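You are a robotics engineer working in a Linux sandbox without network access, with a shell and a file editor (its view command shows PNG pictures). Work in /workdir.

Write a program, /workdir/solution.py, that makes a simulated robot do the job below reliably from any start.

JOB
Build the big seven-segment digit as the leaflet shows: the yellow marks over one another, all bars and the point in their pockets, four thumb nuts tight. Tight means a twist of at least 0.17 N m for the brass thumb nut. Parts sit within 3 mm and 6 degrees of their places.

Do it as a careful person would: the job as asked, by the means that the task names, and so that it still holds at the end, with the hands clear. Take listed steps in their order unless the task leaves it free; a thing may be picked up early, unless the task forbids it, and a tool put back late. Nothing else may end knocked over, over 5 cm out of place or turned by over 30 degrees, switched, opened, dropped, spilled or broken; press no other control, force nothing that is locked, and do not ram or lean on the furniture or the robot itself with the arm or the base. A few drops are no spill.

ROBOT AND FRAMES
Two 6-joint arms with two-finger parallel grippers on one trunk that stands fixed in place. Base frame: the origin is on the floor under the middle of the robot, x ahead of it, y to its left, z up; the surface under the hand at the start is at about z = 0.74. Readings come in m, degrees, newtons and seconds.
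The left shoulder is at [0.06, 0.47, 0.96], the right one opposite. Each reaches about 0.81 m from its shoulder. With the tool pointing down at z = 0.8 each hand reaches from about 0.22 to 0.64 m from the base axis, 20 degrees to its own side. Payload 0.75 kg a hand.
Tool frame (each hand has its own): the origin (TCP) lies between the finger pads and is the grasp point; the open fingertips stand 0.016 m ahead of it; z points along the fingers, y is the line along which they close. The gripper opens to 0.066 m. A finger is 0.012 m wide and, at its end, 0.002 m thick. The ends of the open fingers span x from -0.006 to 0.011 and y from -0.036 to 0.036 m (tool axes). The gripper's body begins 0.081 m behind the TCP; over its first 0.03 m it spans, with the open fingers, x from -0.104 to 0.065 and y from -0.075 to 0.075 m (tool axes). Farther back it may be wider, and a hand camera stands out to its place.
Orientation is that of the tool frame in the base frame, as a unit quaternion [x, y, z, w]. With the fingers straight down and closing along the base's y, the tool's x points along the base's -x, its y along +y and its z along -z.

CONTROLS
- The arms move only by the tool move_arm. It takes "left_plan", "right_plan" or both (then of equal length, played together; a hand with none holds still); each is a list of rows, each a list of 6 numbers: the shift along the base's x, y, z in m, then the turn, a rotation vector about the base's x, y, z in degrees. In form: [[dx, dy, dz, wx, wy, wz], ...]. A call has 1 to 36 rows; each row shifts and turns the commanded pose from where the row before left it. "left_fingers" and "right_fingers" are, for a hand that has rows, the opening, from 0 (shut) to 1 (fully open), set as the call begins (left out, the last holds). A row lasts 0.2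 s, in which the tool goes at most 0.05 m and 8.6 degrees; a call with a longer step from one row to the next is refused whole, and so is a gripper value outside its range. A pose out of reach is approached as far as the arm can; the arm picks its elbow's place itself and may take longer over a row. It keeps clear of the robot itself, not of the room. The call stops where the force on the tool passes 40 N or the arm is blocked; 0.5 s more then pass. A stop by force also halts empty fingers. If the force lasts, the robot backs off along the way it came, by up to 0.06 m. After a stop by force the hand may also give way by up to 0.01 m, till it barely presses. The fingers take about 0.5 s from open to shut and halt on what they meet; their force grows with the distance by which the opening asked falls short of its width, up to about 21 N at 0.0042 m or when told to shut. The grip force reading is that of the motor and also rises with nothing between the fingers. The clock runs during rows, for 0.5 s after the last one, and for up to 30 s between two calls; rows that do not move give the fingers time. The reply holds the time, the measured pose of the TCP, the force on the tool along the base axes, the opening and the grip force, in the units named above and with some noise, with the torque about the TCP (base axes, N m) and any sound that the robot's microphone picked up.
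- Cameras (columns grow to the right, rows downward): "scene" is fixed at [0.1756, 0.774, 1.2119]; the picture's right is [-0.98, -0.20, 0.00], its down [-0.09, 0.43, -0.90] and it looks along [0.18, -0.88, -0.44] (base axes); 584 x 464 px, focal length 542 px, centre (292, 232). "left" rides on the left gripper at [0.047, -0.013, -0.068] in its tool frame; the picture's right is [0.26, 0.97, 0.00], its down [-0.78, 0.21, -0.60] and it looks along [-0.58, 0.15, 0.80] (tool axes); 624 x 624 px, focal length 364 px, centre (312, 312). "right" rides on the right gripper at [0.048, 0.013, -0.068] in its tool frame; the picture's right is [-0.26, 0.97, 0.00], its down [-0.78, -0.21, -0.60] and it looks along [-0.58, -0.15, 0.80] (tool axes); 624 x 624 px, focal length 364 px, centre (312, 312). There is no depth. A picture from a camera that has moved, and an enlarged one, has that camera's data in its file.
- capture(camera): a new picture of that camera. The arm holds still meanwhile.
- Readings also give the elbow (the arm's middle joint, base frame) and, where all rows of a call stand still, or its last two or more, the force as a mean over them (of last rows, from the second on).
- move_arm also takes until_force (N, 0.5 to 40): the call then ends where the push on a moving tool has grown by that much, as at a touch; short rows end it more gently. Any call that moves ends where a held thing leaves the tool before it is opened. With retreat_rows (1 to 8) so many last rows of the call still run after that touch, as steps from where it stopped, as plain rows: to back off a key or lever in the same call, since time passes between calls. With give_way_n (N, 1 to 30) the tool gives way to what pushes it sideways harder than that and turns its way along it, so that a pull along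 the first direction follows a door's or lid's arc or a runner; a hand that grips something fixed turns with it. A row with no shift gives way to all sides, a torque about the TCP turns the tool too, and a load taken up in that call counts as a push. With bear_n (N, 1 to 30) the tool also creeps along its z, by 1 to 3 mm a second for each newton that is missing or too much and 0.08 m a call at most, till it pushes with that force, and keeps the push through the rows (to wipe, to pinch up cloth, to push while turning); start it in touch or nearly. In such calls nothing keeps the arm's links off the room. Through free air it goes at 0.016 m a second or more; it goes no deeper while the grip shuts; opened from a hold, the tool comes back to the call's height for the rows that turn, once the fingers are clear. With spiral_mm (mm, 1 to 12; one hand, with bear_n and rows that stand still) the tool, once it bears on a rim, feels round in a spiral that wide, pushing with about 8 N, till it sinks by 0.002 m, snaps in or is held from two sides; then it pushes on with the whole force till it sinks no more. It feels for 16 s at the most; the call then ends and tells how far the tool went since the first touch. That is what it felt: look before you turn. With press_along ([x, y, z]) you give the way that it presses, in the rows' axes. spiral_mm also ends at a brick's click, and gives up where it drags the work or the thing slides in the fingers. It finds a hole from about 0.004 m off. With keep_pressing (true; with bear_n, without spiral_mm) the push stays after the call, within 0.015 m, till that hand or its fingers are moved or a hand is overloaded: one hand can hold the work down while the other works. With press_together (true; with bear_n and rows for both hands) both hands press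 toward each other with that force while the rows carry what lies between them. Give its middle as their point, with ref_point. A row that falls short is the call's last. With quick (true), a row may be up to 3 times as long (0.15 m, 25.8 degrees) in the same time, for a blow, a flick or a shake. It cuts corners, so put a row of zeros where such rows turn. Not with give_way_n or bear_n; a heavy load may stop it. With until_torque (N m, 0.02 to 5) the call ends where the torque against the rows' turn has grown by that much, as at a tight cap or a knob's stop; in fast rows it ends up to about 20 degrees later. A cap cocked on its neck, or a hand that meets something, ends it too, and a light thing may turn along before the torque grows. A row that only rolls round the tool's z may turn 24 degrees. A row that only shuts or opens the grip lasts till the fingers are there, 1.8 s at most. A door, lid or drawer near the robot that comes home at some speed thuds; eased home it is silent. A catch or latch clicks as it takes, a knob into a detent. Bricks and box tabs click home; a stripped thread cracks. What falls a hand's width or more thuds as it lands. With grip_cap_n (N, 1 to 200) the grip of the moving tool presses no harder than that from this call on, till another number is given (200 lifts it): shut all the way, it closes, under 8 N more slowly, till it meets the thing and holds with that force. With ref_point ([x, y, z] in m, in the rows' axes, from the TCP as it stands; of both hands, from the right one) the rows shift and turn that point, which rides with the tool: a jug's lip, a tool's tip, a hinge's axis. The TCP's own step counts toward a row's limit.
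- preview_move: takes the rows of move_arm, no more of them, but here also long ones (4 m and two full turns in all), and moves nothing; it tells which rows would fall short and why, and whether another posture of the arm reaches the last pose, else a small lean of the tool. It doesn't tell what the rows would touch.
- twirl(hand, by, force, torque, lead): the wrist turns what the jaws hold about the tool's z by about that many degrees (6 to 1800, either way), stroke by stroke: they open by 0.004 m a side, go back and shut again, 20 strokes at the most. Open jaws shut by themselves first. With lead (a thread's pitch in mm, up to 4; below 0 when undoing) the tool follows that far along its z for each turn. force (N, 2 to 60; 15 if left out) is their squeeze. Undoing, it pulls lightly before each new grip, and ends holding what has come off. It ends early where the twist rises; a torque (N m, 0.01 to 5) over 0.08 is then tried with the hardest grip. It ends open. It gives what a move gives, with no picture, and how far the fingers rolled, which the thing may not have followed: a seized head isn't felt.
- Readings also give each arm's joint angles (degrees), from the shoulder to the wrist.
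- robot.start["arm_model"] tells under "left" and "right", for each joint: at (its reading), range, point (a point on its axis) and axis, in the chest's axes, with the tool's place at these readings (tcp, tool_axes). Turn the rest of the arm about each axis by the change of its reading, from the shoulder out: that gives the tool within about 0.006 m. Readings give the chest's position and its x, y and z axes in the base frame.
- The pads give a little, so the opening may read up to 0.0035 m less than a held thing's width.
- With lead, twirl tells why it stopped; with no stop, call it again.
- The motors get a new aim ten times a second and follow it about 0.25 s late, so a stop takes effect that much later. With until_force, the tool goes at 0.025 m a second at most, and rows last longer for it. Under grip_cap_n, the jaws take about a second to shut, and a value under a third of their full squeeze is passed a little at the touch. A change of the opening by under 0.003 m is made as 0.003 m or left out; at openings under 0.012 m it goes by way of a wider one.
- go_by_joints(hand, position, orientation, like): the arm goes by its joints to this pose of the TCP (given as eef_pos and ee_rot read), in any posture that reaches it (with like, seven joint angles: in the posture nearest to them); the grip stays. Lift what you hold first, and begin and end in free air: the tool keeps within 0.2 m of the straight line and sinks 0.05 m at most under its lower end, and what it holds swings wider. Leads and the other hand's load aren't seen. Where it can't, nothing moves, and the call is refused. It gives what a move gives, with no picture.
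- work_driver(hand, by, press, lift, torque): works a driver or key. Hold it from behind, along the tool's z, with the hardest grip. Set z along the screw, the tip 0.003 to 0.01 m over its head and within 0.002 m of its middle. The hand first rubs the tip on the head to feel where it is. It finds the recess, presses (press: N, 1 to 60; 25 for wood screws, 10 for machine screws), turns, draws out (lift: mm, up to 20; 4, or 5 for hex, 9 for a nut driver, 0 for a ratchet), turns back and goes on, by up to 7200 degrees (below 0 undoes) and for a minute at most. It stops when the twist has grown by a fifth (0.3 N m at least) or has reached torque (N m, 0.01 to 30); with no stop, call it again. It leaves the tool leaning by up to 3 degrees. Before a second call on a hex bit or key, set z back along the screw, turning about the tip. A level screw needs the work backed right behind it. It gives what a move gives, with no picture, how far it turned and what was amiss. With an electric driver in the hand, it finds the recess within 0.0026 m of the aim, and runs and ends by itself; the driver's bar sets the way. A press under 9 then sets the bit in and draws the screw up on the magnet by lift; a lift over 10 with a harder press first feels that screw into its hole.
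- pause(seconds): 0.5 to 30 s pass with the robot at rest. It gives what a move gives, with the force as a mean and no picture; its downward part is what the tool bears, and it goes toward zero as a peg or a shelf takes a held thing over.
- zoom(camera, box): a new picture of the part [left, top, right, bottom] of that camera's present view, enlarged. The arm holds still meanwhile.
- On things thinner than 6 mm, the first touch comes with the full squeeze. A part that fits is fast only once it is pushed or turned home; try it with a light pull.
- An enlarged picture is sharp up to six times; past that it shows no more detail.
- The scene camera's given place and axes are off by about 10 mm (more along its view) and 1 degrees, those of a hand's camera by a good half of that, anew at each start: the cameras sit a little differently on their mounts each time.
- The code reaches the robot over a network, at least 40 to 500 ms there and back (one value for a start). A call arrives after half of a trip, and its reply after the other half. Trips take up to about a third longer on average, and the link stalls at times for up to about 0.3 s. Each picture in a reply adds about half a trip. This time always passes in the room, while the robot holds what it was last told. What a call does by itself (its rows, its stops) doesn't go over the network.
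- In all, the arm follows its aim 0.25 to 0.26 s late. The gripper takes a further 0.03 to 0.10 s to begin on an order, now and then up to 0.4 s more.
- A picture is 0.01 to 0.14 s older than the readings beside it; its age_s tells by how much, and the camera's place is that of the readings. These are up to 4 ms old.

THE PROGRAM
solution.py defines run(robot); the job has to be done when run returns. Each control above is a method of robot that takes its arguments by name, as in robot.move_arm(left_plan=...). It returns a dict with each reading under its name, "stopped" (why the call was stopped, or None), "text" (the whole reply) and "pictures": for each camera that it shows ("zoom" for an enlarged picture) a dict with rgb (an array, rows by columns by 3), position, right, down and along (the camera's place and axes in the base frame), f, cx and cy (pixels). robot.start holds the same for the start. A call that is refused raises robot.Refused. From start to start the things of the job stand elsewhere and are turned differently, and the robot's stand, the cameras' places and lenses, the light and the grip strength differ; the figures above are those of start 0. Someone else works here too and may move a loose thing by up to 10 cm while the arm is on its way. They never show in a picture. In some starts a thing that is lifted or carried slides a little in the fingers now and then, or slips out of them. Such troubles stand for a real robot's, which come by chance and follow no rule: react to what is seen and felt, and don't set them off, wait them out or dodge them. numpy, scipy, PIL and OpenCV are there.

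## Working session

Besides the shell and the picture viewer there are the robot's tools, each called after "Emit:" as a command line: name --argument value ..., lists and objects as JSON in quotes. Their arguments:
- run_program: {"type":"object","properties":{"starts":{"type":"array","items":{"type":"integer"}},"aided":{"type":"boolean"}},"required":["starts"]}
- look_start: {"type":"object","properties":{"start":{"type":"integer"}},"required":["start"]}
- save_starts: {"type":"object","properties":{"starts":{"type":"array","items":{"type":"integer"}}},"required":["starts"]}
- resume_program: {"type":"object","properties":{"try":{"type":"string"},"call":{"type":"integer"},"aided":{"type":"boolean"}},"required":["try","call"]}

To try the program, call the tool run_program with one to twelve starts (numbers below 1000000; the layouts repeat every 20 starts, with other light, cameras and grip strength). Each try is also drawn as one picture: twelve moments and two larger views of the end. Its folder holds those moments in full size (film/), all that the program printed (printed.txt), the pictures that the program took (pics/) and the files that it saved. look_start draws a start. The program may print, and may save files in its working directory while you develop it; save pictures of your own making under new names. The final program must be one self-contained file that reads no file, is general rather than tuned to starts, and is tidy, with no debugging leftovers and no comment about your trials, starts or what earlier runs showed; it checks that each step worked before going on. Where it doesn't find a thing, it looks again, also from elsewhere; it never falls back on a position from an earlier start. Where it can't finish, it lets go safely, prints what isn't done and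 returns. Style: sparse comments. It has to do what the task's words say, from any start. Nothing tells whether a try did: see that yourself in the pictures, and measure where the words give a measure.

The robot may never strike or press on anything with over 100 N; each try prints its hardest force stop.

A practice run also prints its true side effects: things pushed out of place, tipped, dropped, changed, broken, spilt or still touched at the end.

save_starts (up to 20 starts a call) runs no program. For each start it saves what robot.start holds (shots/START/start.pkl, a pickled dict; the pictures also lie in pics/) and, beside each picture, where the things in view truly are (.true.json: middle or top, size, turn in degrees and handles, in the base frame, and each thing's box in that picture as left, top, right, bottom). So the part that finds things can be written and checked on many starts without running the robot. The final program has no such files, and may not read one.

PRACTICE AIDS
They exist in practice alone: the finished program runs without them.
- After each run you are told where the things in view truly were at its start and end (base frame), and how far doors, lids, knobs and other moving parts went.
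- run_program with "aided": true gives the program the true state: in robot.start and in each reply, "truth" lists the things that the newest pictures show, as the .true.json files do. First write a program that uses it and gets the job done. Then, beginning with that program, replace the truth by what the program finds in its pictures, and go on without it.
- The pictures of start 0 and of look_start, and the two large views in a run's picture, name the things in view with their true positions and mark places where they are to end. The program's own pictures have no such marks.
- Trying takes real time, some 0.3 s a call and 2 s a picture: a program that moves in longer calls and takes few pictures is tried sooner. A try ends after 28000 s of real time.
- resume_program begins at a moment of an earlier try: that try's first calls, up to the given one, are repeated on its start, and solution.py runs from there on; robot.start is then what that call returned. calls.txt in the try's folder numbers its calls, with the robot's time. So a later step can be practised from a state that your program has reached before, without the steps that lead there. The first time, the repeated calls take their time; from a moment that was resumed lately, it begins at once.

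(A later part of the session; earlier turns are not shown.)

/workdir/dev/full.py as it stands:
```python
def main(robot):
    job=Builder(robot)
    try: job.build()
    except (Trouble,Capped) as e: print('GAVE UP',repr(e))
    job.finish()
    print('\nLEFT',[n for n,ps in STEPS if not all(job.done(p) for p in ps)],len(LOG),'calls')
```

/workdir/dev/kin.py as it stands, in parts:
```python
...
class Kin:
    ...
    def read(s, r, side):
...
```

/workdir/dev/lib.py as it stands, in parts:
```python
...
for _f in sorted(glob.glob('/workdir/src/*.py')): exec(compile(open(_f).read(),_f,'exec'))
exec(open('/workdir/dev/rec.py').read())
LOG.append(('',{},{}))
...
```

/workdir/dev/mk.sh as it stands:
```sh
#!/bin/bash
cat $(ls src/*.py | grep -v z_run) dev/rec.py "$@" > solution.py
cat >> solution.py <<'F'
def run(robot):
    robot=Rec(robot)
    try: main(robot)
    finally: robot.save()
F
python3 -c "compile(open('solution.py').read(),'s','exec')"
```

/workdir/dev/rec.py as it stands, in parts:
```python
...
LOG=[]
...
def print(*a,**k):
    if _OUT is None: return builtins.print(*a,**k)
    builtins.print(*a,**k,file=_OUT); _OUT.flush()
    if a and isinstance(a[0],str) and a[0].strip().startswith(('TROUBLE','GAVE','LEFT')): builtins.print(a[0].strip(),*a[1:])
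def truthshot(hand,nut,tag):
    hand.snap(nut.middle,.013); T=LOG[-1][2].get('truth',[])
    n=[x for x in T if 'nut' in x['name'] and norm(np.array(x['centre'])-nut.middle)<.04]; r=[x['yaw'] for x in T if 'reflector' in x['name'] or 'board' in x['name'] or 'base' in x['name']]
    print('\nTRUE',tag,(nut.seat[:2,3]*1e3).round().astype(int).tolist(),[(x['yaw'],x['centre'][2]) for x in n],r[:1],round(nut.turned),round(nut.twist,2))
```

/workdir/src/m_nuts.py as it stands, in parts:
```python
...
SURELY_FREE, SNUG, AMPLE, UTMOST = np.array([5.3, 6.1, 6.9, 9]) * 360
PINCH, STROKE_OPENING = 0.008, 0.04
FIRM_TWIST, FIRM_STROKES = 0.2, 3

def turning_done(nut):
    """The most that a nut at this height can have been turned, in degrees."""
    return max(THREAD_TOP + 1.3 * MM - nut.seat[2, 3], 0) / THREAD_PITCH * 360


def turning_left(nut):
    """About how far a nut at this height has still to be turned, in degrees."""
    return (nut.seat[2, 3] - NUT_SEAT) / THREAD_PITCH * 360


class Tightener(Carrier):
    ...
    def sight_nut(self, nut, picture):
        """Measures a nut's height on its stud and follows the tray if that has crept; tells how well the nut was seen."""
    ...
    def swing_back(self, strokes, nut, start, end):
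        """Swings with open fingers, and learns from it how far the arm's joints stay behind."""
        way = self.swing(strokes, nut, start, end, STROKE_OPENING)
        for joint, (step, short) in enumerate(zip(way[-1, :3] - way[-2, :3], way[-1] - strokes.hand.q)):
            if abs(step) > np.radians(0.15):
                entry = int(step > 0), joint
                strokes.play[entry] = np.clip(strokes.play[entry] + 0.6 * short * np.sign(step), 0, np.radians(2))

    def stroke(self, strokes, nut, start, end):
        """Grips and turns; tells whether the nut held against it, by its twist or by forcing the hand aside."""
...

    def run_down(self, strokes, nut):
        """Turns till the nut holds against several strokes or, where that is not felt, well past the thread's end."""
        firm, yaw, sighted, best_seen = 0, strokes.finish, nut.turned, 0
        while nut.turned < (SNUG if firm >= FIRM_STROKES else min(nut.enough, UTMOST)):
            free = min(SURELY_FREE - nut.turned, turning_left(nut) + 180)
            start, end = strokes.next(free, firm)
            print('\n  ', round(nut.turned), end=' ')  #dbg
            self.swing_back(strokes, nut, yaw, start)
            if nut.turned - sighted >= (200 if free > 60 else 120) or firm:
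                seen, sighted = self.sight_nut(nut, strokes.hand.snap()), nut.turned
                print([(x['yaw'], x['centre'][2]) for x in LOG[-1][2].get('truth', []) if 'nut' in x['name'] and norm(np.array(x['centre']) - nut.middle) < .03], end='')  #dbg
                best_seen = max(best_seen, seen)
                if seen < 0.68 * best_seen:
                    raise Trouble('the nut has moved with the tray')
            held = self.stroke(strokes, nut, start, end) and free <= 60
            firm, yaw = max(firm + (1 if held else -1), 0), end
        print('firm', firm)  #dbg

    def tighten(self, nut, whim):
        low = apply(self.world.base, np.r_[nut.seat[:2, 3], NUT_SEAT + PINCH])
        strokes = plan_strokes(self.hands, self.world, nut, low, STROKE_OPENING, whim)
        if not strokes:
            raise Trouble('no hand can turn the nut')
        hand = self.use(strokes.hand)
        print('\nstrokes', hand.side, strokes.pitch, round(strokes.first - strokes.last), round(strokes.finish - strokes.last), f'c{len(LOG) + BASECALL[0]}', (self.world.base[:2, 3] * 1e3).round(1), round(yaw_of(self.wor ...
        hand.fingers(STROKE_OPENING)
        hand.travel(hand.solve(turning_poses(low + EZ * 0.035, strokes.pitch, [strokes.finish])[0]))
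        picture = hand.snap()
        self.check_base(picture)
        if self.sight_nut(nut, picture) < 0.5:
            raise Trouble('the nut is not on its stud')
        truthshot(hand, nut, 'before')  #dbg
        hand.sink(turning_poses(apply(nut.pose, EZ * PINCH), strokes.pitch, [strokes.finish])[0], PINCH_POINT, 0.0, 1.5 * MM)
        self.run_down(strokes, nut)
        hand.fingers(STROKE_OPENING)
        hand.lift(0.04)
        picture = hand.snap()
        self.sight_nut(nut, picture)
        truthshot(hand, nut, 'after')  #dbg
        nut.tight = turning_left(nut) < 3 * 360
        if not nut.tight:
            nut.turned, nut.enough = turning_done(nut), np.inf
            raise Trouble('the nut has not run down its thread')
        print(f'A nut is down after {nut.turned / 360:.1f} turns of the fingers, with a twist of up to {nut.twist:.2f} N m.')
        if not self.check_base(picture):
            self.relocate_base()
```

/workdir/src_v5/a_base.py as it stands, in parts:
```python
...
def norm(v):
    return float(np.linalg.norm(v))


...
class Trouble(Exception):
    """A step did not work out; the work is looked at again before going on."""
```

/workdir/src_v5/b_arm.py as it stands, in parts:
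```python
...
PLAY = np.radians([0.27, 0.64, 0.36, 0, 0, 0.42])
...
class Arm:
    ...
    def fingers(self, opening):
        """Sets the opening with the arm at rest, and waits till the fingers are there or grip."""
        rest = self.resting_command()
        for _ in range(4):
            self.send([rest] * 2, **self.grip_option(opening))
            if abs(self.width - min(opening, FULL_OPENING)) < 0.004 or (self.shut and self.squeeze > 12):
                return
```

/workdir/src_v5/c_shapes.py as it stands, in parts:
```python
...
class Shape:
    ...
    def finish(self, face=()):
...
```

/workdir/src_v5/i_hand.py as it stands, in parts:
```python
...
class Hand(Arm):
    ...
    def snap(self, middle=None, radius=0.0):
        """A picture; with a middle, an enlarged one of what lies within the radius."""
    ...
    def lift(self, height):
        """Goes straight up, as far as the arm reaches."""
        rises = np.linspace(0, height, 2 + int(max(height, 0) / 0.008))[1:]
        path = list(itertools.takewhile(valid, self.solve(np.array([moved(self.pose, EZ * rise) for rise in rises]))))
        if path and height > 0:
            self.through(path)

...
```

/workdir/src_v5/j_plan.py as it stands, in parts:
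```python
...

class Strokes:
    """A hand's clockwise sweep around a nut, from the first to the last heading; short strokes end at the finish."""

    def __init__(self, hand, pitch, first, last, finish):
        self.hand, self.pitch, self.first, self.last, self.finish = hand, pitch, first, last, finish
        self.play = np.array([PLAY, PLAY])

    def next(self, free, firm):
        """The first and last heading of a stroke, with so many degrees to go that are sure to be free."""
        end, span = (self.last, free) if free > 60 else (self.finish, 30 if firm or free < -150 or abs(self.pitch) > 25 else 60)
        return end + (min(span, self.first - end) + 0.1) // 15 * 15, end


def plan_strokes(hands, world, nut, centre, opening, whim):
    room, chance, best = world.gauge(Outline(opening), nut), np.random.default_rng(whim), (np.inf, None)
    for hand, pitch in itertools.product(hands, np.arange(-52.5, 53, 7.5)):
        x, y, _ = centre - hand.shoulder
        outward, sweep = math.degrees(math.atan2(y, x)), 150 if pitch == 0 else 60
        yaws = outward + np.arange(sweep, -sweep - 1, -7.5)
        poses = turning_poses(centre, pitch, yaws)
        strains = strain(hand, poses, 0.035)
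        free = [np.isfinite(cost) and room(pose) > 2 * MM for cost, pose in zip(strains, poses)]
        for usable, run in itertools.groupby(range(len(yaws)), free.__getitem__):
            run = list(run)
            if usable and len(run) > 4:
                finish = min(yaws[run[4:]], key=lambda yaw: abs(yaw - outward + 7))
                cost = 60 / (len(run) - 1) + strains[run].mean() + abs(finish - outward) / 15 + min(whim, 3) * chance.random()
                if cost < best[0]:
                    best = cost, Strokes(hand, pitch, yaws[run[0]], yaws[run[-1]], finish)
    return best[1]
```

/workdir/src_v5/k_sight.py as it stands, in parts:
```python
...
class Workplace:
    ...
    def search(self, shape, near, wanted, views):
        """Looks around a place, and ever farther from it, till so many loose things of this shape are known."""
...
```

```bash
cd /workdir && grep -n "enough\|\.twist\|\.turned" src/e_world.py && python3 - <<'E'
import re
p='src/j_plan.py'; t=open(p).read()
old=t[t.index('class Strokes:'):t.index('def plan_strokes')]
new='''class Strokes:
    """A hand's clockwise sweep around a nut, from the first to the last heading; short strokes end around the finish."""

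    def __init__(self, hand, pitch, first, last, finish):
        self.hand, self.pitch, self.first, self.last, self.finish = hand, pitch, first, last, finish
        self.play = np.array([PLAY, PLAY])
        lowest = max(min(finish - 15, first - 60), last)
        self.endings = np.arange(lowest, min(lowest + 30, first - 30) + 0.1, 15)

    def next(self, free, firm, shifts):
        """The first and last heading of a stroke, with so many degrees to go that are sure to be free."""
        if free > 60:
            end, span = self.last, free
        elif firm or free < -150 or abs(self.pitch) > 25:
            end, span = self.endings[shifts % len(self.endings)], 30
        else:
            end, span = self.finish, 60
        return end + (min(span, self.first - end) + 0.1) // 15 * 15, end


'''
open(p,'w').write(t.replace(old,new))
p='src/m_nuts.py'; t=open(p).read()
old=t[t.index('    def run_down'):t.index('    def tighten')]
new='''    def run_down(self, strokes, nut):
        """Turns till the nut holds against several strokes or, where that is not felt, well past the thread's end.

        How much twist the pads pass on depends on where they meet the nut's flats, so the last strokes are staggered.
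        """
        firm, shifts, yaw, sighted, best_seen = 0, 1, strokes.finish, nut.turned, 0
        truthshot(strokes.hand, nut, 'before')  #dbg
        while nut.closing < CLOSING_STROKES:
            if nut.closing or nut.turned >= (SNUG if firm >= FIRM_STROKES else min(nut.enough, UTMOST)):
                nut.closing, shifts = nut.closing + 1, shifts + (firm > 0)
            free = min(SURELY_FREE - nut.turned, turning_left(nut) + 180)
            start, end = strokes.next(free, firm, shifts)
            print('\\n  ', round(nut.turned), f'e{end - strokes.finish:.0f} c{nut.closing}', end=' ')  #dbg
            self.swing_back(strokes, nut, yaw, start)
            if nut.turned > 2130: truthshot(strokes.hand, nut, 'mid')  #dbg
            if nut.turned - sighted >= (200 if free > 60 else 120) or firm:
                seen, sighted = self.sight_nut(nut, strokes.hand.snap()), nut.turned
                best_seen = max(best_seen, seen)
                if seen < 0.68 * best_seen:
                    raise Trouble('the nut has moved with the tray')
            held = self.stroke(strokes, nut, start, end) and free <= 60 and not nut.closing
            firm, shifts, yaw = (firm + 1, shifts, end) if held else (max(firm - 1, 0), shifts + 1, end)
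        print('firm', firm)  #dbg

'''
t=t.replace(old,new)
open(p,'w').write(t)
E
sed -n 1,40p src/e_world.py
```

```text
16:        self.turned, self.enough, self.twist, self.tight = 0, np.inf, 0.0, False


TABLE, TRAY = 0.740, 0.749
TRAY_HALF = np.array([135, 380]) * MM
TRAY_RIM = np.array([a + (b - a) * share for a, b in itertools.pairwise(raised(box(-135, 135, -380, 380), 0)[[0, 1, 2, 3, 0]])
                     for share in np.linspace(0, 1, 120)])
RAILS = raised(np.array([(x, y) for x in (-74, -67, 67, 74) for y in range(110, 201, 5)]), 8)
DECK_X, DECK_Z = 0.192, 0.834
DECK_EDGE = np.linspace((DECK_X, -0.6, DECK_Z), (DECK_X, 0.6, DECK_Z), 120)
PLATE_HALF = np.array([107, 62]) * MM


class Thing:
    def __init__(self, shape, pose):
        self.shape, self.pose, self.seat = shape, pose, None
        self.turned, self.enough, self.twist, self.tight = 0, np.inf, 0.0, False

    @property
    def middle(self):
        return apply(self.pose, self.shape.middle)

    @property
    def solids(self):
        return [moved_planes(self.pose, planes) for planes in self.shape.solids]


class World:
    """Where the things lie, as last seen. A thing with a seat is built in, and moves with the base."""

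    def __init__(self):
        self.things, self.failures = [], []

    def all(self, *shapes):
        return [thing for thing in self.things if thing.shape in shapes]

    def loose(self, *shapes):
        return [thing for thing in self.all(*shapes) if thing.seat is None]

    @property
    def base(self):
```

```bash
cd /workdir && python3 - <<'E'
p='src/m_nuts.py'; t=open(p).read()
old=t[t.index('        firm, shifts, yaw, sighted'):t.index('    def tighten')]
new='''        firm, held, shifts, yaw, sighted, best_seen = 0, False, 0, strokes.finish, nut.turned, 0
        truthshot(strokes.hand, nut, 'before')  #dbg
        while nut.closing < CLOSING_STROKES:
            down = nut.closing > 0 or nut.turned >= (SNUG if firm >= FIRM_STROKES else min(nut.enough, UTMOST))
            free, shifts = min(SURELY_FREE - nut.turned, turning_left(nut) + 180), shifts + (down or not held)
            start, end = strokes.next(free, firm, shifts)
            print('\\n  ', round(nut.turned), f'e{end - strokes.finish:.0f} c{down:d}', end=' ')  #dbg
            self.swing_back(strokes, nut, yaw, start)
            if nut.turned > 2100: truthshot(strokes.hand, nut, 'mid')  #dbg
            if nut.turned - sighted >= (200 if free > 60 else 120) or firm:
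                seen, sighted = self.sight_nut(nut, strokes.hand.snap()), nut.turned
                best_seen = max(best_seen, seen)
                if seen < 0.68 * best_seen:
                    raise Trouble('the nut has moved with the tray')
            nut.closing += down
            held = self.stroke(strokes, nut, start, end) and free <= 60
            firm, yaw = max(firm + (1 if held else -1), 0), end
        print('firm', firm)  #dbg

'''
t=t.replace(old,new)
t=t.replace("FIRM_TWIST, FIRM_STROKES = 0.2, 3","FIRM_TWIST, FIRM_STROKES, CLOSING_STROKES = 0.2, 3, 2")
t=t.replace("        truthshot(hand, nut, 'before')  #dbg\n        hand.sink","        hand.sink")
t=t.replace("        truthshot(hand, nut, 'after')  #dbg\n","")
t=t.replace("        hand.fingers(STROKE_OPENING)\n        hand.lift(0.04)","        hand.fingers(STROKE_OPENING)\n        truthshot(hand, nut, 'after')  #dbg\n        hand.lift(0.04)")
t=t.replace("nut.turned, nut.enough = turning_done(nut), np.inf","nut.turned, nut.enough, nut.closing = turning_done(nut), np.inf, 0")
open(p,'w').write(t)
p='src/e_world.py'; t=open(p).read()
t=t.replace("self.turned, self.enough, self.twist, self.tight = 0, np.inf, 0.0, False","self.turned, self.enough, self.closing, self.twist, self.tight = 0, np.inf, 0, 0.0, False")
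open(p,'w').write(t)
p='dev/rec.py'; t=open(p).read()
t=t[:t.index('def truthshot')]+'''def truthshot(hand,nut,tag):
    hand.snap(); T=LOG[-1][2].get('truth',[])
    n=[x for x in T if 'nut' in x['name'] and norm(np.array(x['centre'])-nut.middle)<.04]; r=[x['yaw'] for x in T if 'reflector' in x['name'] or 'board' in x['name'] or 'base' in x['name']]
    print('' if tag=='mid' else '\\n','TRUE',tag,(nut.seat[:2,3]*1e3).round().astype(int).tolist(),[(x['yaw'],x['centre'][2]) for x in n],r[:1],round(nut.turned),round(nut.twist,2),end=' ')
'''
open(p,'w').write(t)
E
grep -n truthshot src/*.py; grep -n "truth" dev/smoke.py | head; dev/final.sh; cd dev && timeout 550 python3 smoke.py 032_start210 1 0 2>&1 | tail -8 | cut -c1-250
```

```text
src/m_nuts.py:78:        truthshot(strokes.hand, nut, 'before')  #dbg
src/m_nuts.py:85:            if nut.turned > 2100: truthshot(strokes.hand, nut, 'mid')  #dbg
src/m_nuts.py:112:        truthshot(hand, nut, 'after')  #dbg
67:checkpoint=truthshot=lambda *a: None
undefined []
unused []
unused attrs []
lines 2068 long []
prints 3 dbg []
blank runs [] []
firm 5 860 5509
strokes right -37.5 90 38 c56 [544.2 -77.8] 0.5 920 5941
firm 5 1049 7392
strokes right 0.0 300 142 c56 [544.2 -77.8] 0.5 1082 7638
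firm 5 1162 8492
strokes right 0.0 300 142 c56 [544.2 -77.8] 0.5 1196 8763
firm 5 1277 9601
LEFT [] 1285 9688
```

```bash
cd /workdir && dev/mk.sh dev/full.py
```

```text
(no output)
```

Emit:
run_program --starts '[614,626,603,604,607,710,712,715,716,717,719,703]' --aided true

```text
start 614: the program ran to its end; ended at 2992 s after 1442 calls; force stops 0; side effects: none; picture: runs/040_start614/film.png
truly, at the start (base frame, m): green lamp board middle [0.485, 0.125, 0.765], turned -90.0 degrees; black reflector middle [0.485, -0.185, 0.759], turned -90.0 degrees; red decimal point middle [0.551, -0.37, 0.76], turned 90.0 degrees; red segment bar middle [0.395, -0.295, 0.76], turned -90.0 degrees; red segment bar middle [0.395, -0.37, 0.76], turned -90.0 degrees; red segment bar middle [0.447, -0.295, 0.76], turned -90.0 degrees; red segment bar middle [0.447, -0.37, 0.76], turned -90.0 degrees; red segment bar middle [0.499, -0.295, 0.76], turned -90.0 degrees; red segment bar middle [0.499, -0.37, 0.76], turned -90.0 degrees; red segment bar middle [0.563, -0.303, 0.76], turned -59.0 degrees; white spacer middle [0.506, 0.249, 0.759], turned 92.0 degrees; white spacer middle [0.548, 0.218, 0.759], turned -37.0 degrees; white spacer middle [0.5, 0.36, 0.75], turned 32.0 degrees; white spacer middle [0.572, 0.359, 0.75], turned 172.0 degrees; brass thumb nut middle [0.449, 0.272, 0.756], turned -66.0 degrees; brass thumb nut middle [0.419, 0.342, 0.756], turned 74.0 degrees
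truly, at the end (base frame, m): green lamp board middle [0.488, -0.031, 0.789], turned -91.0 degrees; black reflector middle [0.488, -0.032, 0.793], turned -91.0 degrees; red segment bar middle [0.461, -0.004, 0.794], turned 179.0 degrees; red segment bar middle [0.489, -0.031, 0.794], turned -91.0 degrees; red segment bar middle [0.516, -0.06, 0.794], turned 179.0 degrees; red segment bar middle [0.46, -0.059, 0.794], turned 179.0 degrees; red segment bar middle [0.517, -0.004, 0.794], turned 179.0 degrees; red segment bar middle [0.544, -0.032, 0.794], turned 89.0 degrees; white spacer middle [0.581, 0.016, 0.771], turned 7.0 degrees; brass thumb nut middle [0.581, 0.016, 0.811], turned 8.0 degrees; brass thumb nut middle [0.396, -0.078, 0.811], turned -26.0 degrees; brass thumb nut middle [0.58, -0.08, 0.811], turned -119.0 degrees
LEFT [] 1443 calls

start 626: the program ran to its end; ended at 3432 s after 2203 calls; force stops 0; side effects: none; picture: runs/040_start626/film.png
truly, at the start (base frame, m): green lamp board middle [0.485, 0.125, 0.765], turned -90.0 degrees; black reflector middle [0.485, -0.185, 0.759], turned -90.0 degrees; red decimal point middle [0.57, -0.296, 0.76], turned -34.0 degrees; red segment bar middle [0.395, -0.295, 0.76], turned -90.0 degrees; red segment bar middle [0.395, -0.37, 0.76], turned -90.0 degrees; red segment bar middle [0.447, -0.295, 0.76], turned -90.0 degrees; red segment bar middle [0.455, -0.363, 0.76], turned -81.0 degrees; red segment bar middle [0.499, -0.295, 0.76], turned -90.0 degrees; red segment bar middle [0.575, -0.389, 0.76], turned -126.0 degrees; red segment bar middle [0.549, -0.341, 0.76], turned 174.0 degrees; white spacer middle [0.513, 0.337, 0.759], turned -18.0 degrees; white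 spacer middle [0.529, 0.209, 0.759], turned 9.0 degrees; white spacer middle [0.536, 0.26, 0.759], turned 46.0 degrees; white spacer middle [0.561, 0.227, 0.759], turned -22.0 degrees; brass thumb nut middle [0.423, 0.298, 0.756], turned -14.0 degrees; brass thumb nut middle [0.436, 0.374, 0.747], turned -1.0 degrees
truly, at the end (base frame, m): green lamp board middle [0.476, -0.036, 0.789], turned -92.0 degrees; black reflector middle [0.476, -0.037, 0.793], turned -92.0 degrees; red segment bar middle [0.476, -0.037, 0.794], turned -92.0 degrees; red segment bar middle [0.505, -0.01, 0.794], turned 178.0 degrees; red segment bar middle [0.532, -0.038, 0.794], turned -92.0 degrees; red segment bar middle [0.503, -0.066, 0.794], turned 178.0 degrees; white spacer middle [0.57, 0.009, 0.771], turned 22.0 degrees; white spacer middle [0.386, 0.014, 0.771], turned -52.0 degrees; brass thumb nut middle [0.567, -0.088, 0.811], turned -142.0 degrees; brass thumb nut middle [0.436, 0.374, 0.747], turned -1.0 degrees; brass thumb nut middle [0.466, 0.319, 0.756], turned -179.0 degrees; brass thumb nut middle [0.57, 0.008, 0.811], turned 97.0 degrees
TROUBLE the left arm stopped (stopped in row 8 (left hand): the held thing left the tool; the comm c301 
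TROUBLE the left arm stopped (stopped in row 11 (left hand): the held thing left the tool; the com c356 
TROUBLE the lamp board does not go down c606 
TROUBLE the lamp board does not go down c825 
TROUBLE the lamp board does not go down c1023 
TROUBLE the left arm stopped (stopped in row 7 (left hand): the held thing left the tool; the comm c1325 
GAVE UP Capped()
LEFT ['the four tight nuts'] 2205 calls

start 603: the program ran to its end; ended at 2978 s after 1292 calls; force stops 0; side effects: none; picture: runs/040_start603/film.png
truly, at the start (base frame, m): green lamp board middle [0.485, 0.125, 0.765], turned -90.0 degrees; black reflector middle [0.485, -0.185, 0.759], turned -90.0 degrees; red decimal point middle [0.573, -0.393, 0.76], turned 62.0 degrees; red segment bar middle [0.395, -0.295, 0.76], turned -90.0 degrees; red segment bar middle [0.398, -0.383, 0.76], turned -54.0 degrees; red segment bar middle [0.447, -0.295, 0.76], turned -90.0 degrees; red segment bar middle [0.442, -0.384, 0.76], turned -87.0 degrees; red segment bar middle [0.499, -0.295, 0.76], turned -90.0 degrees; red segment bar middle [0.499, -0.37, 0.76], turned -90.0 degrees; red segment bar middle [0.567, -0.3, 0.76], turned -74.0 degrees; white spacer middle [0.491, 0.252, 0.759], turned -47.0 degrees; white spacer middle [0.447, 0.278, 0.759], turned 3.0 degrees; white spacer middle [0.403, 0.337, 0.759], turned -86.0 degrees; white spacer middle [0.572, 0.28, 0.759], turned -56.0 degrees; brass thumb nut middle [0.449, 0.342, 0.756], turned 27.0 degrees; brass thumb nut middle [0.549, 0.358, 0.751], turned 147.0 degrees
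truly, at the end (base frame, m): green lamp board middle [0.49, -0.034, 0.789], turned -92.0 degrees; black reflector middle [0.49, -0.035, 0.793], turned -92.0 degrees; red decimal point middle [0.432, -0.081, 0.794], turned 45.0 degrees; red segment bar middle [0.434, -0.033, 0.794], turned 88.0 degrees; red segment bar middle [0.461, -0.062, 0.794], turned -2.0 degrees; red segment bar middle [0.49, -0.034, 0.794], turned -92.0 degrees; red segment bar middle [0.463, -0.006, 0.794], turned 178.0 degrees; red segment bar middle [0.546, -0.037, 0.794], turned -92.0 degrees; red segment bar middle [0.517, -0.063, 0.794], turned 178.0 degrees; red segment bar middle [0.519, -0.008, 0.794], turned 178.0 degrees; brass thumb nut middle [0.4, 0.017, 0.811], turned -103.0 degrees; brass thumb nut middle [0.397, -0.079, 0.811], turned -21.0 degrees; brass thumb nut middle [0.584, 0.01, 0.811], turned 74.0 degrees; brass thumb nut middle [0.581, -0.086, 0.811], turned 58.0 degrees
TROUBLE the nut is not where it was c603 
LEFT [] 1293 calls

start 604: the program ran to its end; ended at 2639 s after 1335 calls; force stops 0; side effects: none; picture: runs/040_start604/film.png
truly, at the start (base frame, m): green lamp board middle [0.404, 0.122, 0.764], turned 92.0 degrees; black reflector middle [0.485, -0.185, 0.759], turned -90.0 degrees; red decimal point middle [0.551, -0.37, 0.76], turned 90.0 degrees; red segment bar middle [0.395, -0.295, 0.76], turned -90.0 degrees; red segment bar middle [0.395, -0.37, 0.76], turned -90.0 degrees; red segment bar middle [0.447, -0.295, 0.76], turned -90.0 degrees; red segment bar middle [0.449, -0.384, 0.76], turned 127.0 degrees; red segment bar middle [0.499, -0.295, 0.76], turned -90.0 degrees; red segment bar middle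 [0.499, -0.37, 0.76], turned -90.0 degrees; red segment bar middle [0.55, -0.326, 0.76], turned -179.0 degrees; white spacer middle [0.401, 0.232, 0.759], turned 90.0 degrees; white spacer middle [0.456, 0.374, 0.75], turned 0.0 degrees; white spacer middle [0.517, 0.371, 0.747], turned 180.0 degrees; white spacer middle [0.569, 0.232, 0.759], turned 90.0 degrees; brass thumb nut middle [0.407, 0.349, 0.756], turned 136.0 degrees; brass thumb nut middle [0.514, 0.311, 0.756], turned -29.0 degrees
truly, at the end (base frame, m): green lamp board middle [0.486, -0.031, 0.789], turned -90.0 degrees; black reflector middle [0.485, -0.031, 0.793], turned -90.0 degrees; red decimal point middle [0.429, -0.079, 0.794], turned -123.0 degrees; red segment bar middle [0.458, -0.003, 0.794], turned 179.0 degrees; red segment bar middle [0.486, -0.031, 0.794], turned -90.0 degrees; red segment bar middle [0.458, -0.059, 0.794], turned -1.0 degrees; red segment bar middle [0.542, -0.031, 0.794], turned -90.0 degrees; red segment bar middle [0.514, -0.003, 0.794], turned -1.0 degrees; red segment bar middle [0.513, -0.059, 0.794], turned 0.0 degrees; white spacer middle [0.395, 0.018, 0.771], turned -75.0 degrees; white spacer middle [0.578, 0.017, 0.771], turned 108.0 degrees; brass thumb nut middle [0.394, -0.078, 0.811], turned -29.0 degrees; brass thumb nut middle [0.578, 0.017, 0.811], turned 84.0 degrees; brass thumb nut middle [0.578, -0.079, 0.811], turned 135.0 degrees
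TROUBLE the nut has moved c846 
LEFT [] 1336 calls

start 607: the program ran to its end; ended at 2480 s after 1264 calls; force stops 0; side effects: none; picture: runs/040_start607/film.png
truly, at the start (base frame, m): green lamp board middle [0.435, 0.125, 0.765], turned -90.0 degrees; black reflector middle [0.435, -0.185, 0.759], turned -90.0 degrees; red decimal point middle [0.51, -0.349, 0.76], turned -52.0 degrees; red segment bar middle [0.345, -0.295, 0.76], turned -90.0 degrees; red segment bar middle [0.35, -0.352, 0.76], turned -179.0 degrees; red segment bar middle [0.397, -0.295, 0.76], turned -90.0 degrees; red segment bar middle [0.397, -0.37, 0.76], turned -90.0 degrees; red segment bar middle [0.449, -0.295, 0.76], turned -90.0 degrees; red segment bar middle [0.449, -0.37, 0.76], turned -90.0 degrees; red segment bar middle [0.501, -0.295, 0.76], turned -90.0 degrees; white spacer middle [0.354, 0.371, 0.75], turned 94.0 degrees; white spacer middle [0.425, 0.37, 0.747], turned 2.0 degrees; white spacer middle [0.385, 0.295, 0.759], turned -102.0 degrees; white spacer middle [0.516, 0.261, 0.759], turned -82.0 degrees; brass thumb nut middle [0.389, 0.216, 0.756], turned 5.0 degrees; brass thumb nut middle [0.502, 0.358, 0.751], turned 146.0 degrees
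truly, at the end (base frame, m): green lamp board middle [0.438, -0.033, 0.789], turned -94.0 degrees; black reflector middle [0.438, -0.033, 0.793], turned -93.0 degrees; red decimal point middle [0.379, -0.078, 0.794], turned 154.0 degrees; red segment bar middle [0.467, -0.007, 0.794], turned 177.0 degrees; red segment bar middle [0.412, -0.004, 0.794], turned -3.0 degrees; red segment bar middle [0.382, -0.03, 0.794], turned -93.0 degrees; red segment bar middle [0.408, -0.06, 0.794], turned 177.0 degrees; red segment bar middle [0.438, -0.033, 0.794], turned -93.0 degrees; red segment bar middle [0.464, -0.063, 0.794], turned 177.0 degrees; red segment bar middle [0.493, -0.036, 0.794], turned -93.0 degrees; white spacer middle [0.349, 0.019, 0.771], turned 93.0 degrees; white spacer middle [0.533, 0.008, 0.771], turned -35.0 degrees; brass thumb nut middle [0.527, -0.087, 0.811], turned 26.0 degrees; brass thumb nut middle [0.343, -0.076, 0.811], turned -118.0 degrees; brass thumb nut middle [0.349, 0.02, 0.811], turned -63.0 degrees; brass thumb nut middle [0.533, 0.009, 0.811], turned -178.0 degrees
TROUBLE the left arm cannot reach that far c689 
LEFT [] 1265 calls

start 710: the program ran to its end; ended at 3304 s after 1608 calls; force stops 0; side effects: none; picture: runs/040_start710/film.png
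truly, at the start (base frame, m): green lamp board middle [0.51, 0.083, 0.765], turned -84.0 degrees; black reflector middle [0.535, -0.235, 0.759], turned -90.0 degrees; red decimal point middle [0.634, -0.411, 0.76], turned 12.0 degrees; red segment bar middle [0.445, -0.345, 0.76], turned -90.0 degrees; red segment bar middle [0.445, -0.42, 0.76], turned -90.0 degrees; red segment bar middle [0.497, -0.345, 0.76], turned -90.0 degrees; red segment bar middle [0.497, -0.42, 0.76], turned -90.0 degrees; red segment bar middle [0.549, -0.345, 0.76], turned -90.0 degrees; red segment bar middle [0.549, -0.42, 0.76], turned -90.0 degrees; red segment bar middle [0.628, -0.358, 0.76], turned 18.0 degrees; white spacer middle [0.528, 0.264, 0.759], turned 93.0 degrees; white spacer middle [0.518, 0.215, 0.759], turned -173.0 degrees; white spacer middle [0.598, 0.208, 0.759], turned -32.0 degrees; white spacer middle [0.42, 0.188, 0.759], turned 147.0 degrees; brass thumb nut middle [0.43, 0.298, 0.756], turned -16.0 degrees; brass thumb nut middle [0.594, 0.308, 0.751], turned -4.0 degrees
truly, at the end (base frame, m): green lamp board middle [0.536, -0.077, 0.789], turned -90.0 degrees; black reflector middle [0.536, -0.077, 0.793], turned -90.0 degrees; red decimal point middle [0.48, -0.125, 0.794], turned 134.0 degrees; red segment bar middle [0.48, -0.077, 0.794], turned 90.0 degrees; red segment bar middle [0.508, -0.105, 0.794], turned 0.0 degrees; red segment bar middle [0.536, -0.077, 0.794], turned -90.0 degrees; red segment bar middle [0.508, -0.049, 0.794], turned -180.0 degrees; red segment bar middle [0.592, -0.076, 0.794], turned -90.0 degrees; red segment bar middle [0.564, -0.104, 0.794], turned -180.0 degrees; red segment bar middle [0.564, -0.049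, 0.794], turned 1.0 degrees; white spacer middle [0.628, -0.028, 0.771], turned -123.0 degrees; white spacer middle [0.444, -0.03, 0.771], turned -150.0 degrees; brass thumb nut middle [0.629, -0.124, 0.811], turned 41.0 degrees; brass thumb nut middle [0.445, -0.126, 0.811], turned -176.0 degrees; brass thumb nut middle [0.444, -0.03, 0.811], turned -137.0 degrees; brass thumb nut middle [0.628, -0.028, 0.811], turned 159.0 degrees
TROUBLE the bar has moved c611 
LEFT [] 1609 calls

start 712: the program ran to its end; ended at 2573 s after 1277 calls; force stops 0; side effects: none; picture: runs/040_start712/film.png
truly, at the start (base frame, m): green lamp board middle [0.485, 0.075, 0.765], turned -90.0 degrees; black reflector middle [0.485, -0.235, 0.759], turned -90.0 degrees; red decimal point middle [0.573, -0.393, 0.76], turned 33.0 degrees; red segment bar middle [0.395, -0.345, 0.76], turned -90.0 degrees; red segment bar middle [0.395, -0.42, 0.76], turned -90.0 degrees; red segment bar middle [0.447, -0.345, 0.76], turned -90.0 degrees; red segment bar middle [0.447, -0.42, 0.76], turned -90.0 degrees; red segment bar middle [0.499, -0.345, 0.76], turned -90.0 degrees; red segment bar middle [0.518, -0.435, 0.76], turned -25.0 degrees; red segment bar middle [0.551, -0.345, 0.76], turned -90.0 degrees; white spacer middle [0.401, 0.182, 0.759], turned 90.0 degrees; white spacer middle [0.498, 0.237, 0.759], turned 74.0 degrees; white spacer middle [0.441, 0.24, 0.759], turned -138.0 degrees; white spacer middle [0.332, 0.276, 0.747], turned -90.0 degrees; brass thumb nut middle [0.422, 0.295, 0.756], turned -113.0 degrees; brass thumb nut middle [0.538, 0.221, 0.756], turned -179.0 degrees
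truly, at the end (base frame, m): green lamp board middle [0.487, -0.079, 0.789], turned -89.0 degrees; black reflector middle [0.486, -0.08, 0.793], turned -89.0 degrees; red decimal point middle [0.431, -0.128, 0.794], turned 33.0 degrees; red segment bar middle [0.514, -0.052, 0.794], turned -179.0 degrees; red segment bar middle [0.458, -0.052, 0.794], turned -180.0 degrees; red segment bar middle [0.431, -0.08, 0.794], turned -89.0 degrees; red segment bar middle [0.515, -0.107, 0.794], turned -179.0 degrees; red segment bar middle [0.487, -0.08, 0.794], turned -89.0 degrees; red segment bar middle [0.459, -0.108, 0.794], turned -179.0 degrees; red segment bar middle [0.543, -0.079, 0.794], turned -89.0 degrees; white spacer middle [0.579, -0.126, 0.771], turned -48.0 degrees; white spacer middle [0.396, -0.128, 0.771], turned -7.0 degrees; brass thumb nut middle [0.394, -0.032, 0.811], turned 153.0 degrees; brass thumb nut middle [0.579, -0.126, 0.811], turned 53.0 degrees; brass thumb nut middle [0.395, -0.128, 0.811], turned 95.0 degrees; brass thumb nut middle [0.578, -0.03, 0.811], turned 134.0 degrees
LEFT [] 1278 calls

start 715: the program ran to its end; ended at 2929 s after 1545 calls; force stops 0; side effects: none; picture: runs/040_start715/film.png
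truly, at the start (base frame, m): green lamp board middle [0.485, 0.075, 0.765], turned -90.0 degrees; black reflector middle [0.453, -0.225, 0.759], turned 85.0 degrees; red decimal point middle [0.57, -0.421, 0.76], turned -55.0 degrees; red segment bar middle [0.395, -0.345, 0.76], turned -90.0 degrees; red segment bar middle [0.395, -0.42, 0.76], turned -90.0 degrees; red segment bar middle [0.447, -0.345, 0.76], turned -90.0 degrees; red segment bar middle [0.447, -0.42, 0.76], turned -90.0 degrees; red segment bar middle [0.48, -0.346, 0.76], turned -78.0 degrees; red segment bar middle [0.499, -0.42, 0.76], turned -90.0 degrees; red segment bar middle [0.551, -0.345, 0.76], turned -90.0 degrees; white spacer middle [0.542, 0.31, 0.75], turned 2.0 degrees; white spacer middle [0.42, 0.16, 0.759], turned 118.0 degrees; white spacer middle [0.492, 0.321, 0.75], turned 52.0 degrees; white spacer middle [0.583, 0.162, 0.759], turned 20.0 degrees; brass thumb nut middle [0.39, 0.265, 0.756], turned -127.0 degrees; brass thumb nut middle [0.468, 0.224, 0.756], turned -68.0 degrees
truly, at the end (base frame, m): green lamp board middle [0.487, -0.08, 0.789], turned -89.0 degrees; black reflector middle [0.488, -0.079, 0.793], turned -89.0 degrees; red decimal point middle [0.433, -0.127, 0.794], turned 96.0 degrees; red segment bar middle [0.515, -0.051, 0.794], turned 1.0 degrees; red segment bar middle [0.46, -0.107, 0.794], turned -179.0 degrees; red segment bar middle [0.432, -0.08, 0.794], turned -89.0 degrees; red segment bar middle [0.459, -0.051, 0.794], turned -179.0 degrees; red segment bar middle [0.488, -0.079, 0.794], turned 91.0 degrees; red segment bar middle [0.516, -0.106, 0.794], turned -179.0 degrees; red segment bar middle [0.544, -0.078, 0.794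], turned -89.0 degrees; brass thumb nut middle [0.394, -0.033, 0.811], turned -18.0 degrees; brass thumb nut middle [0.58, -0.126, 0.811], turned -135.0 degrees; brass thumb nut middle [0.578, -0.03, 0.811], turned 175.0 degrees; brass thumb nut middle [0.396, -0.129, 0.811], turned -149.0 degrees
TROUBLE the right arm stopped (stopped in row 6 (right hand): the held thing left the tool; the co c1002 
LEFT [] 1546 calls

start 716: the program ran to its end; ended at 2750 s after 1295 calls; force stops 0; side effects: none; picture: runs/040_start716/film.png
truly, at the start (base frame, m): green lamp board middle [0.435, 0.125, 0.765], turned -90.0 degrees; black reflector middle [0.435, -0.185, 0.759], turned -90.0 degrees; red decimal point middle [0.529, -0.384, 0.76], turned 80.0 degrees; red segment bar middle [0.345, -0.295, 0.76], turned -90.0 degrees; red segment bar middle [0.359, -0.362, 0.76], turned 85.0 degrees; red segment bar middle [0.397, -0.295, 0.76], turned -90.0 degrees; red segment bar middle [0.397, -0.37, 0.76], turned -90.0 degrees; red segment bar middle [0.449, -0.295, 0.76], turned -90.0 degrees; red segment bar middle [0.449, -0.37, 0.76], turned -90.0 degrees; red segment bar middle [0.501, -0.324, 0.76], turned -21.0 degrees; white spacer middle [0.398, 0.299, 0.759], turned -164.0 degrees; white spacer middle [0.388, 0.257, 0.759], turned 170.0 degrees; white spacer middle [0.498, 0.217, 0.759], turned -122.0 degrees; white spacer middle [0.318, 0.308, 0.759], turned -122.0 degrees; brass thumb nut middle [0.471, 0.372, 0.747], turned 153.0 degrees; brass thumb nut middle [0.434, 0.3, 0.756], turned 92.0 degrees
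truly, at the end (base frame, m): green lamp board middle [0.44, -0.03, 0.789], turned -91.0 degrees; black reflector middle [0.44, -0.03, 0.793], turned -91.0 degrees; red decimal point middle [0.383, -0.077, 0.794], turned 19.0 degrees; red segment bar middle [0.384, -0.029, 0.794], turned -91.0 degrees; red segment bar middle [0.413, -0.002, 0.794], turned -1.0 degrees; red segment bar middle [0.44, -0.03, 0.794], turned 89.0 degrees; red segment bar middle [0.411, -0.058, 0.794], turned 179.0 degrees; red segment bar middle [0.496, -0.032, 0.794], turned -91.0 degrees; red segment bar middle [0.467, -0.059, 0.794], turned 179.0 degrees; red segment bar middle [0.468, -0.003, 0.794], turned -1.0 degrees; brass thumb nut middle [0.531, -0.08, 0.811], turned 64.0 degrees; brass thumb nut middle [0.533, 0.016, 0.811], turned 140.0 degrees; brass thumb nut middle [0.349, 0.019, 0.811], turned -63.0 degrees; brass thumb nut middle [0.347, -0.077, 0.811], turned -49.0 degrees
TROUBLE the spacer is not where it was c237 
LEFT [] 1296 calls

start 717: the program ran to its end; ended at 2672 s after 1359 calls; force stops 0; side effects: none; picture: runs/040_start717/film.png
truly, at the start (base frame, m): green lamp board middle [0.448, 0.13, 0.765], turned 92.0 degrees; black reflector middle [0.485, -0.185, 0.759], turned -90.0 degrees; red decimal point middle [0.578, -0.374, 0.76], turned -155.0 degrees; red segment bar middle [0.395, -0.295, 0.76], turned -90.0 degrees; red segment bar middle [0.395, -0.37, 0.76], turned -90.0 degrees; red segment bar middle [0.447, -0.295, 0.76], turned -90.0 degrees; red segment bar middle [0.447, -0.37, 0.76], turned -90.0 degrees; red segment bar middle [0.573, -0.285, 0.76], turned -90.0 degrees; red segment bar middle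 [0.499, -0.37, 0.76], turned -90.0 degrees; red segment bar middle [0.533, -0.296, 0.76], turned -75.0 degrees; white spacer middle [0.389, 0.224, 0.759], turned -98.0 degrees; white spacer middle [0.443, 0.218, 0.759], turned 127.0 degrees; white spacer middle [0.531, 0.259, 0.759], turned 63.0 degrees; white spacer middle [0.569, 0.232, 0.759], turned 90.0 degrees; brass thumb nut middle [0.388, 0.265, 0.756], turned 39.0 degrees; brass thumb nut middle [0.467, 0.328, 0.756], turned -159.0 degrees
truly, at the end (base frame, m): green lamp board middle [0.489, -0.029, 0.789], turned -90.0 degrees; black reflector middle [0.489, -0.029, 0.793], turned -90.0 degrees; red segment bar middle [0.433, -0.029, 0.794], turned -90.0 degrees; red segment bar middle [0.461, -0.057, 0.794], turned 180.0 degrees; red segment bar middle [0.488, -0.029, 0.794], turned 90.0 degrees; red segment bar middle [0.461, -0.001, 0.794], turned 180.0 degrees; red segment bar middle [0.544, -0.029, 0.794], turned -90.0 degrees; red segment bar middle [0.516, -0.057, 0.794], turned 180.0 degrees; red segment bar middle [0.516, -0.001, 0.794], turned 180.0 degrees; white spacer middle [0.581, 0.019, 0.771], turned 108.0 degrees; brass thumb nut middle [0.58, -0.077, 0.811], turned -14.0 degrees; brass thumb nut middle [0.397, 0.019, 0.811], turned 81.0 degrees; brass thumb nut middle [0.581, 0.019, 0.811], turned -86.0 degrees; brass thumb nut middle [0.396, -0.077, 0.811], turned 29.0 degrees
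LEFT [] 1360 calls

start 719: the program ran to its end; ended at 2904 s after 1456 calls; force stops 0; side effects: none; picture: runs/040_start719/film.png
truly, at the start (base frame, m): green lamp board middle [0.454, 0.084, 0.765], turned -94.0 degrees; black reflector middle [0.485, -0.235, 0.759], turned -90.0 degrees; red decimal point middle [0.56, -0.397, 0.76], turned 164.0 degrees; red segment bar middle [0.395, -0.345, 0.76], turned -90.0 degrees; red segment bar middle [0.395, -0.42, 0.76], turned -90.0 degrees; red segment bar middle [0.447, -0.345, 0.76], turned -90.0 degrees; red segment bar middle [0.447, -0.42, 0.76], turned -90.0 degrees; red segment bar middle [0.499, -0.345, 0.76], turned -90.0 degrees; red segment bar middle [0.499, -0.42, 0.76], turned -90.0 degrees; red segment bar middle [0.551, -0.345, 0.76], turned -90.0 degrees; white spacer middle [0.557, 0.319, 0.75], turned -111.0 degrees; white spacer middle [0.442, 0.201, 0.759], turned 170.0 degrees; white spacer middle [0.466, 0.324, 0.747], turned 1.0 degrees; white spacer middle [0.569, 0.182, 0.759], turned 90.0 degrees; brass thumb nut middle [0.401, 0.25, 0.756], turned 90.0 degrees; brass thumb nut middle [0.514, 0.229, 0.756], turned -92.0 degrees
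truly, at the end (base frame, m): green lamp board middle [0.491, -0.079, 0.789], turned -89.0 degrees; black reflector middle [0.491, -0.08, 0.793], turned -89.0 degrees; red decimal point middle [0.435, -0.128, 0.794], turned -179.0 degrees; red segment bar middle [0.519, -0.051, 0.794], turned 1.0 degrees; red segment bar middle [0.463, -0.108, 0.794], turned -179.0 degrees; red segment bar middle [0.435, -0.08, 0.794], turned -89.0 degrees; red segment bar middle [0.462, -0.052, 0.794], turned 1.0 degrees; red segment bar middle [0.491, -0.079, 0.794], turned -89.0 degrees; red segment bar middle [0.52, -0.107, 0.794], turned -179.0 degrees; red segment bar middle [0.547, -0.079, 0.794], turned -89.0 degrees; white spacer middle [0.582, -0.03, 0.771], turned 22.0 degrees; brass thumb nut middle [0.582, -0.03, 0.811], turned 10.0 degrees; brass thumb nut middle [0.4, -0.129, 0.811], turned 176.0 degrees; brass thumb nut middle [0.584, -0.126, 0.811], turned 69.0 degrees
TROUBLE the bar is not where it was c555 
LEFT [] 1457 calls

start 703: the program ran to its end; ended at 2755 s after 1371 calls; force stops 0; side effects: none; picture: runs/040_start703/film.png
truly, at the start (base frame, m): green lamp board middle [0.485, 0.125, 0.765], turned -90.0 degrees; black reflector middle [0.485, -0.185, 0.759], turned -90.0 degrees; red decimal point middle [0.573, -0.393, 0.76], turned 62.0 degrees; red segment bar middle [0.395, -0.295, 0.76], turned -90.0 degrees; red segment bar middle [0.398, -0.383, 0.76], turned -54.0 degrees; red segment bar middle [0.447, -0.295, 0.76], turned -90.0 degrees; red segment bar middle [0.442, -0.384, 0.76], turned -87.0 degrees; red segment bar middle [0.499, -0.295, 0.76], turned -90.0 degrees; red segment bar middle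 [0.499, -0.37, 0.76], turned -90.0 degrees; red segment bar middle [0.567, -0.3, 0.76], turned -74.0 degrees; white spacer middle [0.491, 0.252, 0.759], turned -47.0 degrees; white spacer middle [0.447, 0.278, 0.759], turned 3.0 degrees; white spacer middle [0.403, 0.337, 0.759], turned -86.0 degrees; white spacer middle [0.572, 0.28, 0.759], turned -56.0 degrees; brass thumb nut middle [0.449, 0.342, 0.756], turned 27.0 degrees; brass thumb nut middle [0.549, 0.358, 0.751], turned 147.0 degrees
truly, at the end (base frame, m): green lamp board middle [0.488, -0.032, 0.789], turned -91.0 degrees; black reflector middle [0.488, -0.032, 0.793], turned -91.0 degrees; red decimal point middle [0.431, -0.079, 0.794], turned 76.0 degrees; red segment bar middle [0.488, -0.032, 0.794], turned -91.0 degrees; red segment bar middle [0.461, -0.004, 0.794], turned -1.0 degrees; red segment bar middle [0.459, -0.06, 0.794], turned 179.0 degrees; red segment bar middle [0.543, -0.033, 0.794], turned -91.0 degrees; red segment bar middle [0.516, -0.005, 0.794], turned 179.0 degrees; red segment bar middle [0.432, -0.031, 0.794], turned -91.0 degrees; white spacer middle [0.397, 0.018, 0.771], turned -27.0 degrees; white spacer middle [0.395, -0.078, 0.771], turned -57.0 degrees; brass thumb nut middle [0.397, 0.018, 0.811], turned 88.0 degrees; brass thumb nut middle [0.395, -0.078, 0.811], turned 19.0 degrees; brass thumb nut middle [0.579, -0.082, 0.811], turned 102.0 degrees; brass thumb nut middle [0.581, 0.014, 0.811], turned -7.0 degrees
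TROUBLE the bar was missed c466 
TROUBLE the bar is not where it was c627 
LEFT [] 1372 calls
```

```bash
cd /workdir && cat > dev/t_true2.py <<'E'
import glob,re,sys,ast
for d in sorted(glob.glob('/workdir/runs/'+sys.argv[1]+'_*')):
    t=open(d+'/out.txt').read(); first={}; ref=-90
    for b in t.split('\nstrokes ')[1:]:
        o=[]
        for line in b.split('\n'):
            m=re.search(r'TRUE (\w+) (\[.*?\]) (\[.*?\]) (\[.*?\]) (\d+) (\S+)',line)
            if not m: continue
            tag,seat,n,r,turned,tw=m.groups(); n,r=ast.literal_eval(n),ast.literal_eval(r)
            if r: ref=r[0]
            if not n: o.append('?'); continue
            y=n[0][0]-ref
            if tag=='before': first.setdefault(seat,y); continue
            if seat not in first: continue
            v=(first[seat]-y+180)%360-180
            c=re.search(r' c(\d) ',line); w=re.search(r'tw (\S+)',line)
            o.append('%+d'%v+(('*' if c and c.group(1)=='1' else '')+'(%s)'%w.group(1).replace('0.','.') if w else ''))
            if tag=='after': break
        print(d[-3:],b.split()[0][0]+'%4d'%float(b.split()[1]),turned,' '.join(o[-8:]))
E
python3 dev/t_true2.py 040
```

```text
603 l -45 2295 ? ? ? ? ? ? ? ?
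603 r -30 2340 ? ? ? ? ? ? ? ?
603 l   0 2355 -29(.24) -1(.10) +12(.41) +17(.38) +18(.40) +18*(.34) +19*(.20) +19
603 r   0 2295 -50(.07) -17(.41) +12(.47) +13(.43) +13*(.24) +13*(.41) +14
604 l -37 2400 ? ? ? ? ? ? ? ?
604 r -30 2370 ? ? ? ? ? ? ? ?
604 l   0 2325 -57(.07) -27(.08) -7(.32) +10(.33) +11(.33) +11*(.20) +11*(.32) +12
604 r   0 2385 +5(.08) +13(.03) +13(.31) +13(.30) +13(.34) +14*(.31) +14*(.15) +14
607 l -30 0 ?
607 l -30 2505 ? ? ? ? ? ? ? ?
607 r -15 2325 -54(.06) -24(.02) -7(.36) +15(.33) +15(.31) +15*(.23) +17*(.34) +17
607 l   0 2355 ? ? ? ? ? ? ? ?
607 r   0 2355 -26(.03) +5(.04) +34(.34) +52(.32) +52(.35) +53*(.26) +53*(.30) +53
614 l -37 2760 -63(.07) -34(.14) -4(.21) +11(.38) +15(.37) +16*(-.03) +16*(.07) +16
614 r -30 2640 +7(.18) +7(.10) +9(.23) +11(.33) +15(.24) +15*(.34) +15*(.19) +15
614 l   0 2445 ? ? ? ? ? ? ? ?
614 r   0 2355 -51(.07) -21(.09) -2(.28) +9(.28) +9(.30) +9*(.30) +9*(.06) +9
626 l -37 2670 ? ? ? ? ? ? ? ?
626 r -30 2430 -108(.09) -78(.06) -48(.09) -18(.30) +9(.22) +9(.25) +9*(.14) +11
703 l -45 2295 ? ? ? ? ? ? ? ?
703 r -37 2400 ? ? ? ? ? ? ? ?
703 l   0 2355 -28(.12) +2(.05) +18(.47) +35(.50) +36(.50) +36*(.23) +36*(.39) +37
703 r   0 2295 -39(.08) -9(.40) +15(.38) +16(.36) +16*(.14) +20*(.47) +20
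710 r -45 2550 ? ? ? ? ? ? ? ?
710 r -37 2280 -15(.21) +8(.41) +19(.33) +19*(-.05) +19*(.13) +20
710 r   0 2355 ? ? ? ? ? ? ? ?
710 r   0 2355 -31(.15) -1(-.02) +13(.47) +19(.39) +19(.40) +19*(.27) +20*(.11) +19
712 r -37 2265 ? ? ? ? ? ? ?
712 r -22 2295 -33(.14) -4(.48) +19(.48) +21(.47) +22*(.04) +22*(.35) +22
712 r   0 2295 -45(.10) -15(.37) +14(.30) +14(.35) +15*(.27) +22*(.47) +22
712 r   0 2355 ? ? ? ? ? ? ? ?
715 r -37 2340 ? ? ? ? ? ? ? ?
715 r -30 2355 -10(.17) +16(.17) +22(.34) +22(.38) +23(.49) +24*(-.11) +24*(.18) +24
715 r   0 2445 +10(.10) +11(.16) +20(.53) +20(.45) +20(.42) +20*(.28) +21*(.33) +21
715 r   0 2325 ? ? ? ? ? ? ? ?
716 l -30 2370 -46(.04) -16(.15) +13(.49) +38(.56) +38(.59) +39*(.05) +39*(.34) +39
716 r -22 2325 -48(.07) -18(.16) +6(.36) +18(.38) +18(.34) +18*(.18) +24*(.44) +26
716 l   0 2355 ? ? ? ? ? ? ? ?
716 r   0 2325 ? ? ? ? ? ? ? ?
717 l -45 2295 ? ? ? ? ? ? ? ?
717 r -30 2340 -57(.10) -27(.19) +1(.46) +22(.28) +22(.43) +22*(.11) +22*(.22) +23
717 l   0 2355 -11(.08) +20(.14) +49(.42) +73(.45) +74(.37) +74*(.12) +78*(.45) +78
717 r   0 2295 ? ? ? ? ? ? ? ?
719 r -37 2265 +15(.34) +15(.32) +16(.34) +16*(.01) +16*(.11) +17
719 r -22 2325 ? ? ? ? ? ? ? ?
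719 r   0 2295 -51(.10) -21(.31) +5(.24) +5(.24) +5*(.10) +14*(.34) +14
719 r   0 2325 ? ? ? ? ? ? ? ?
```

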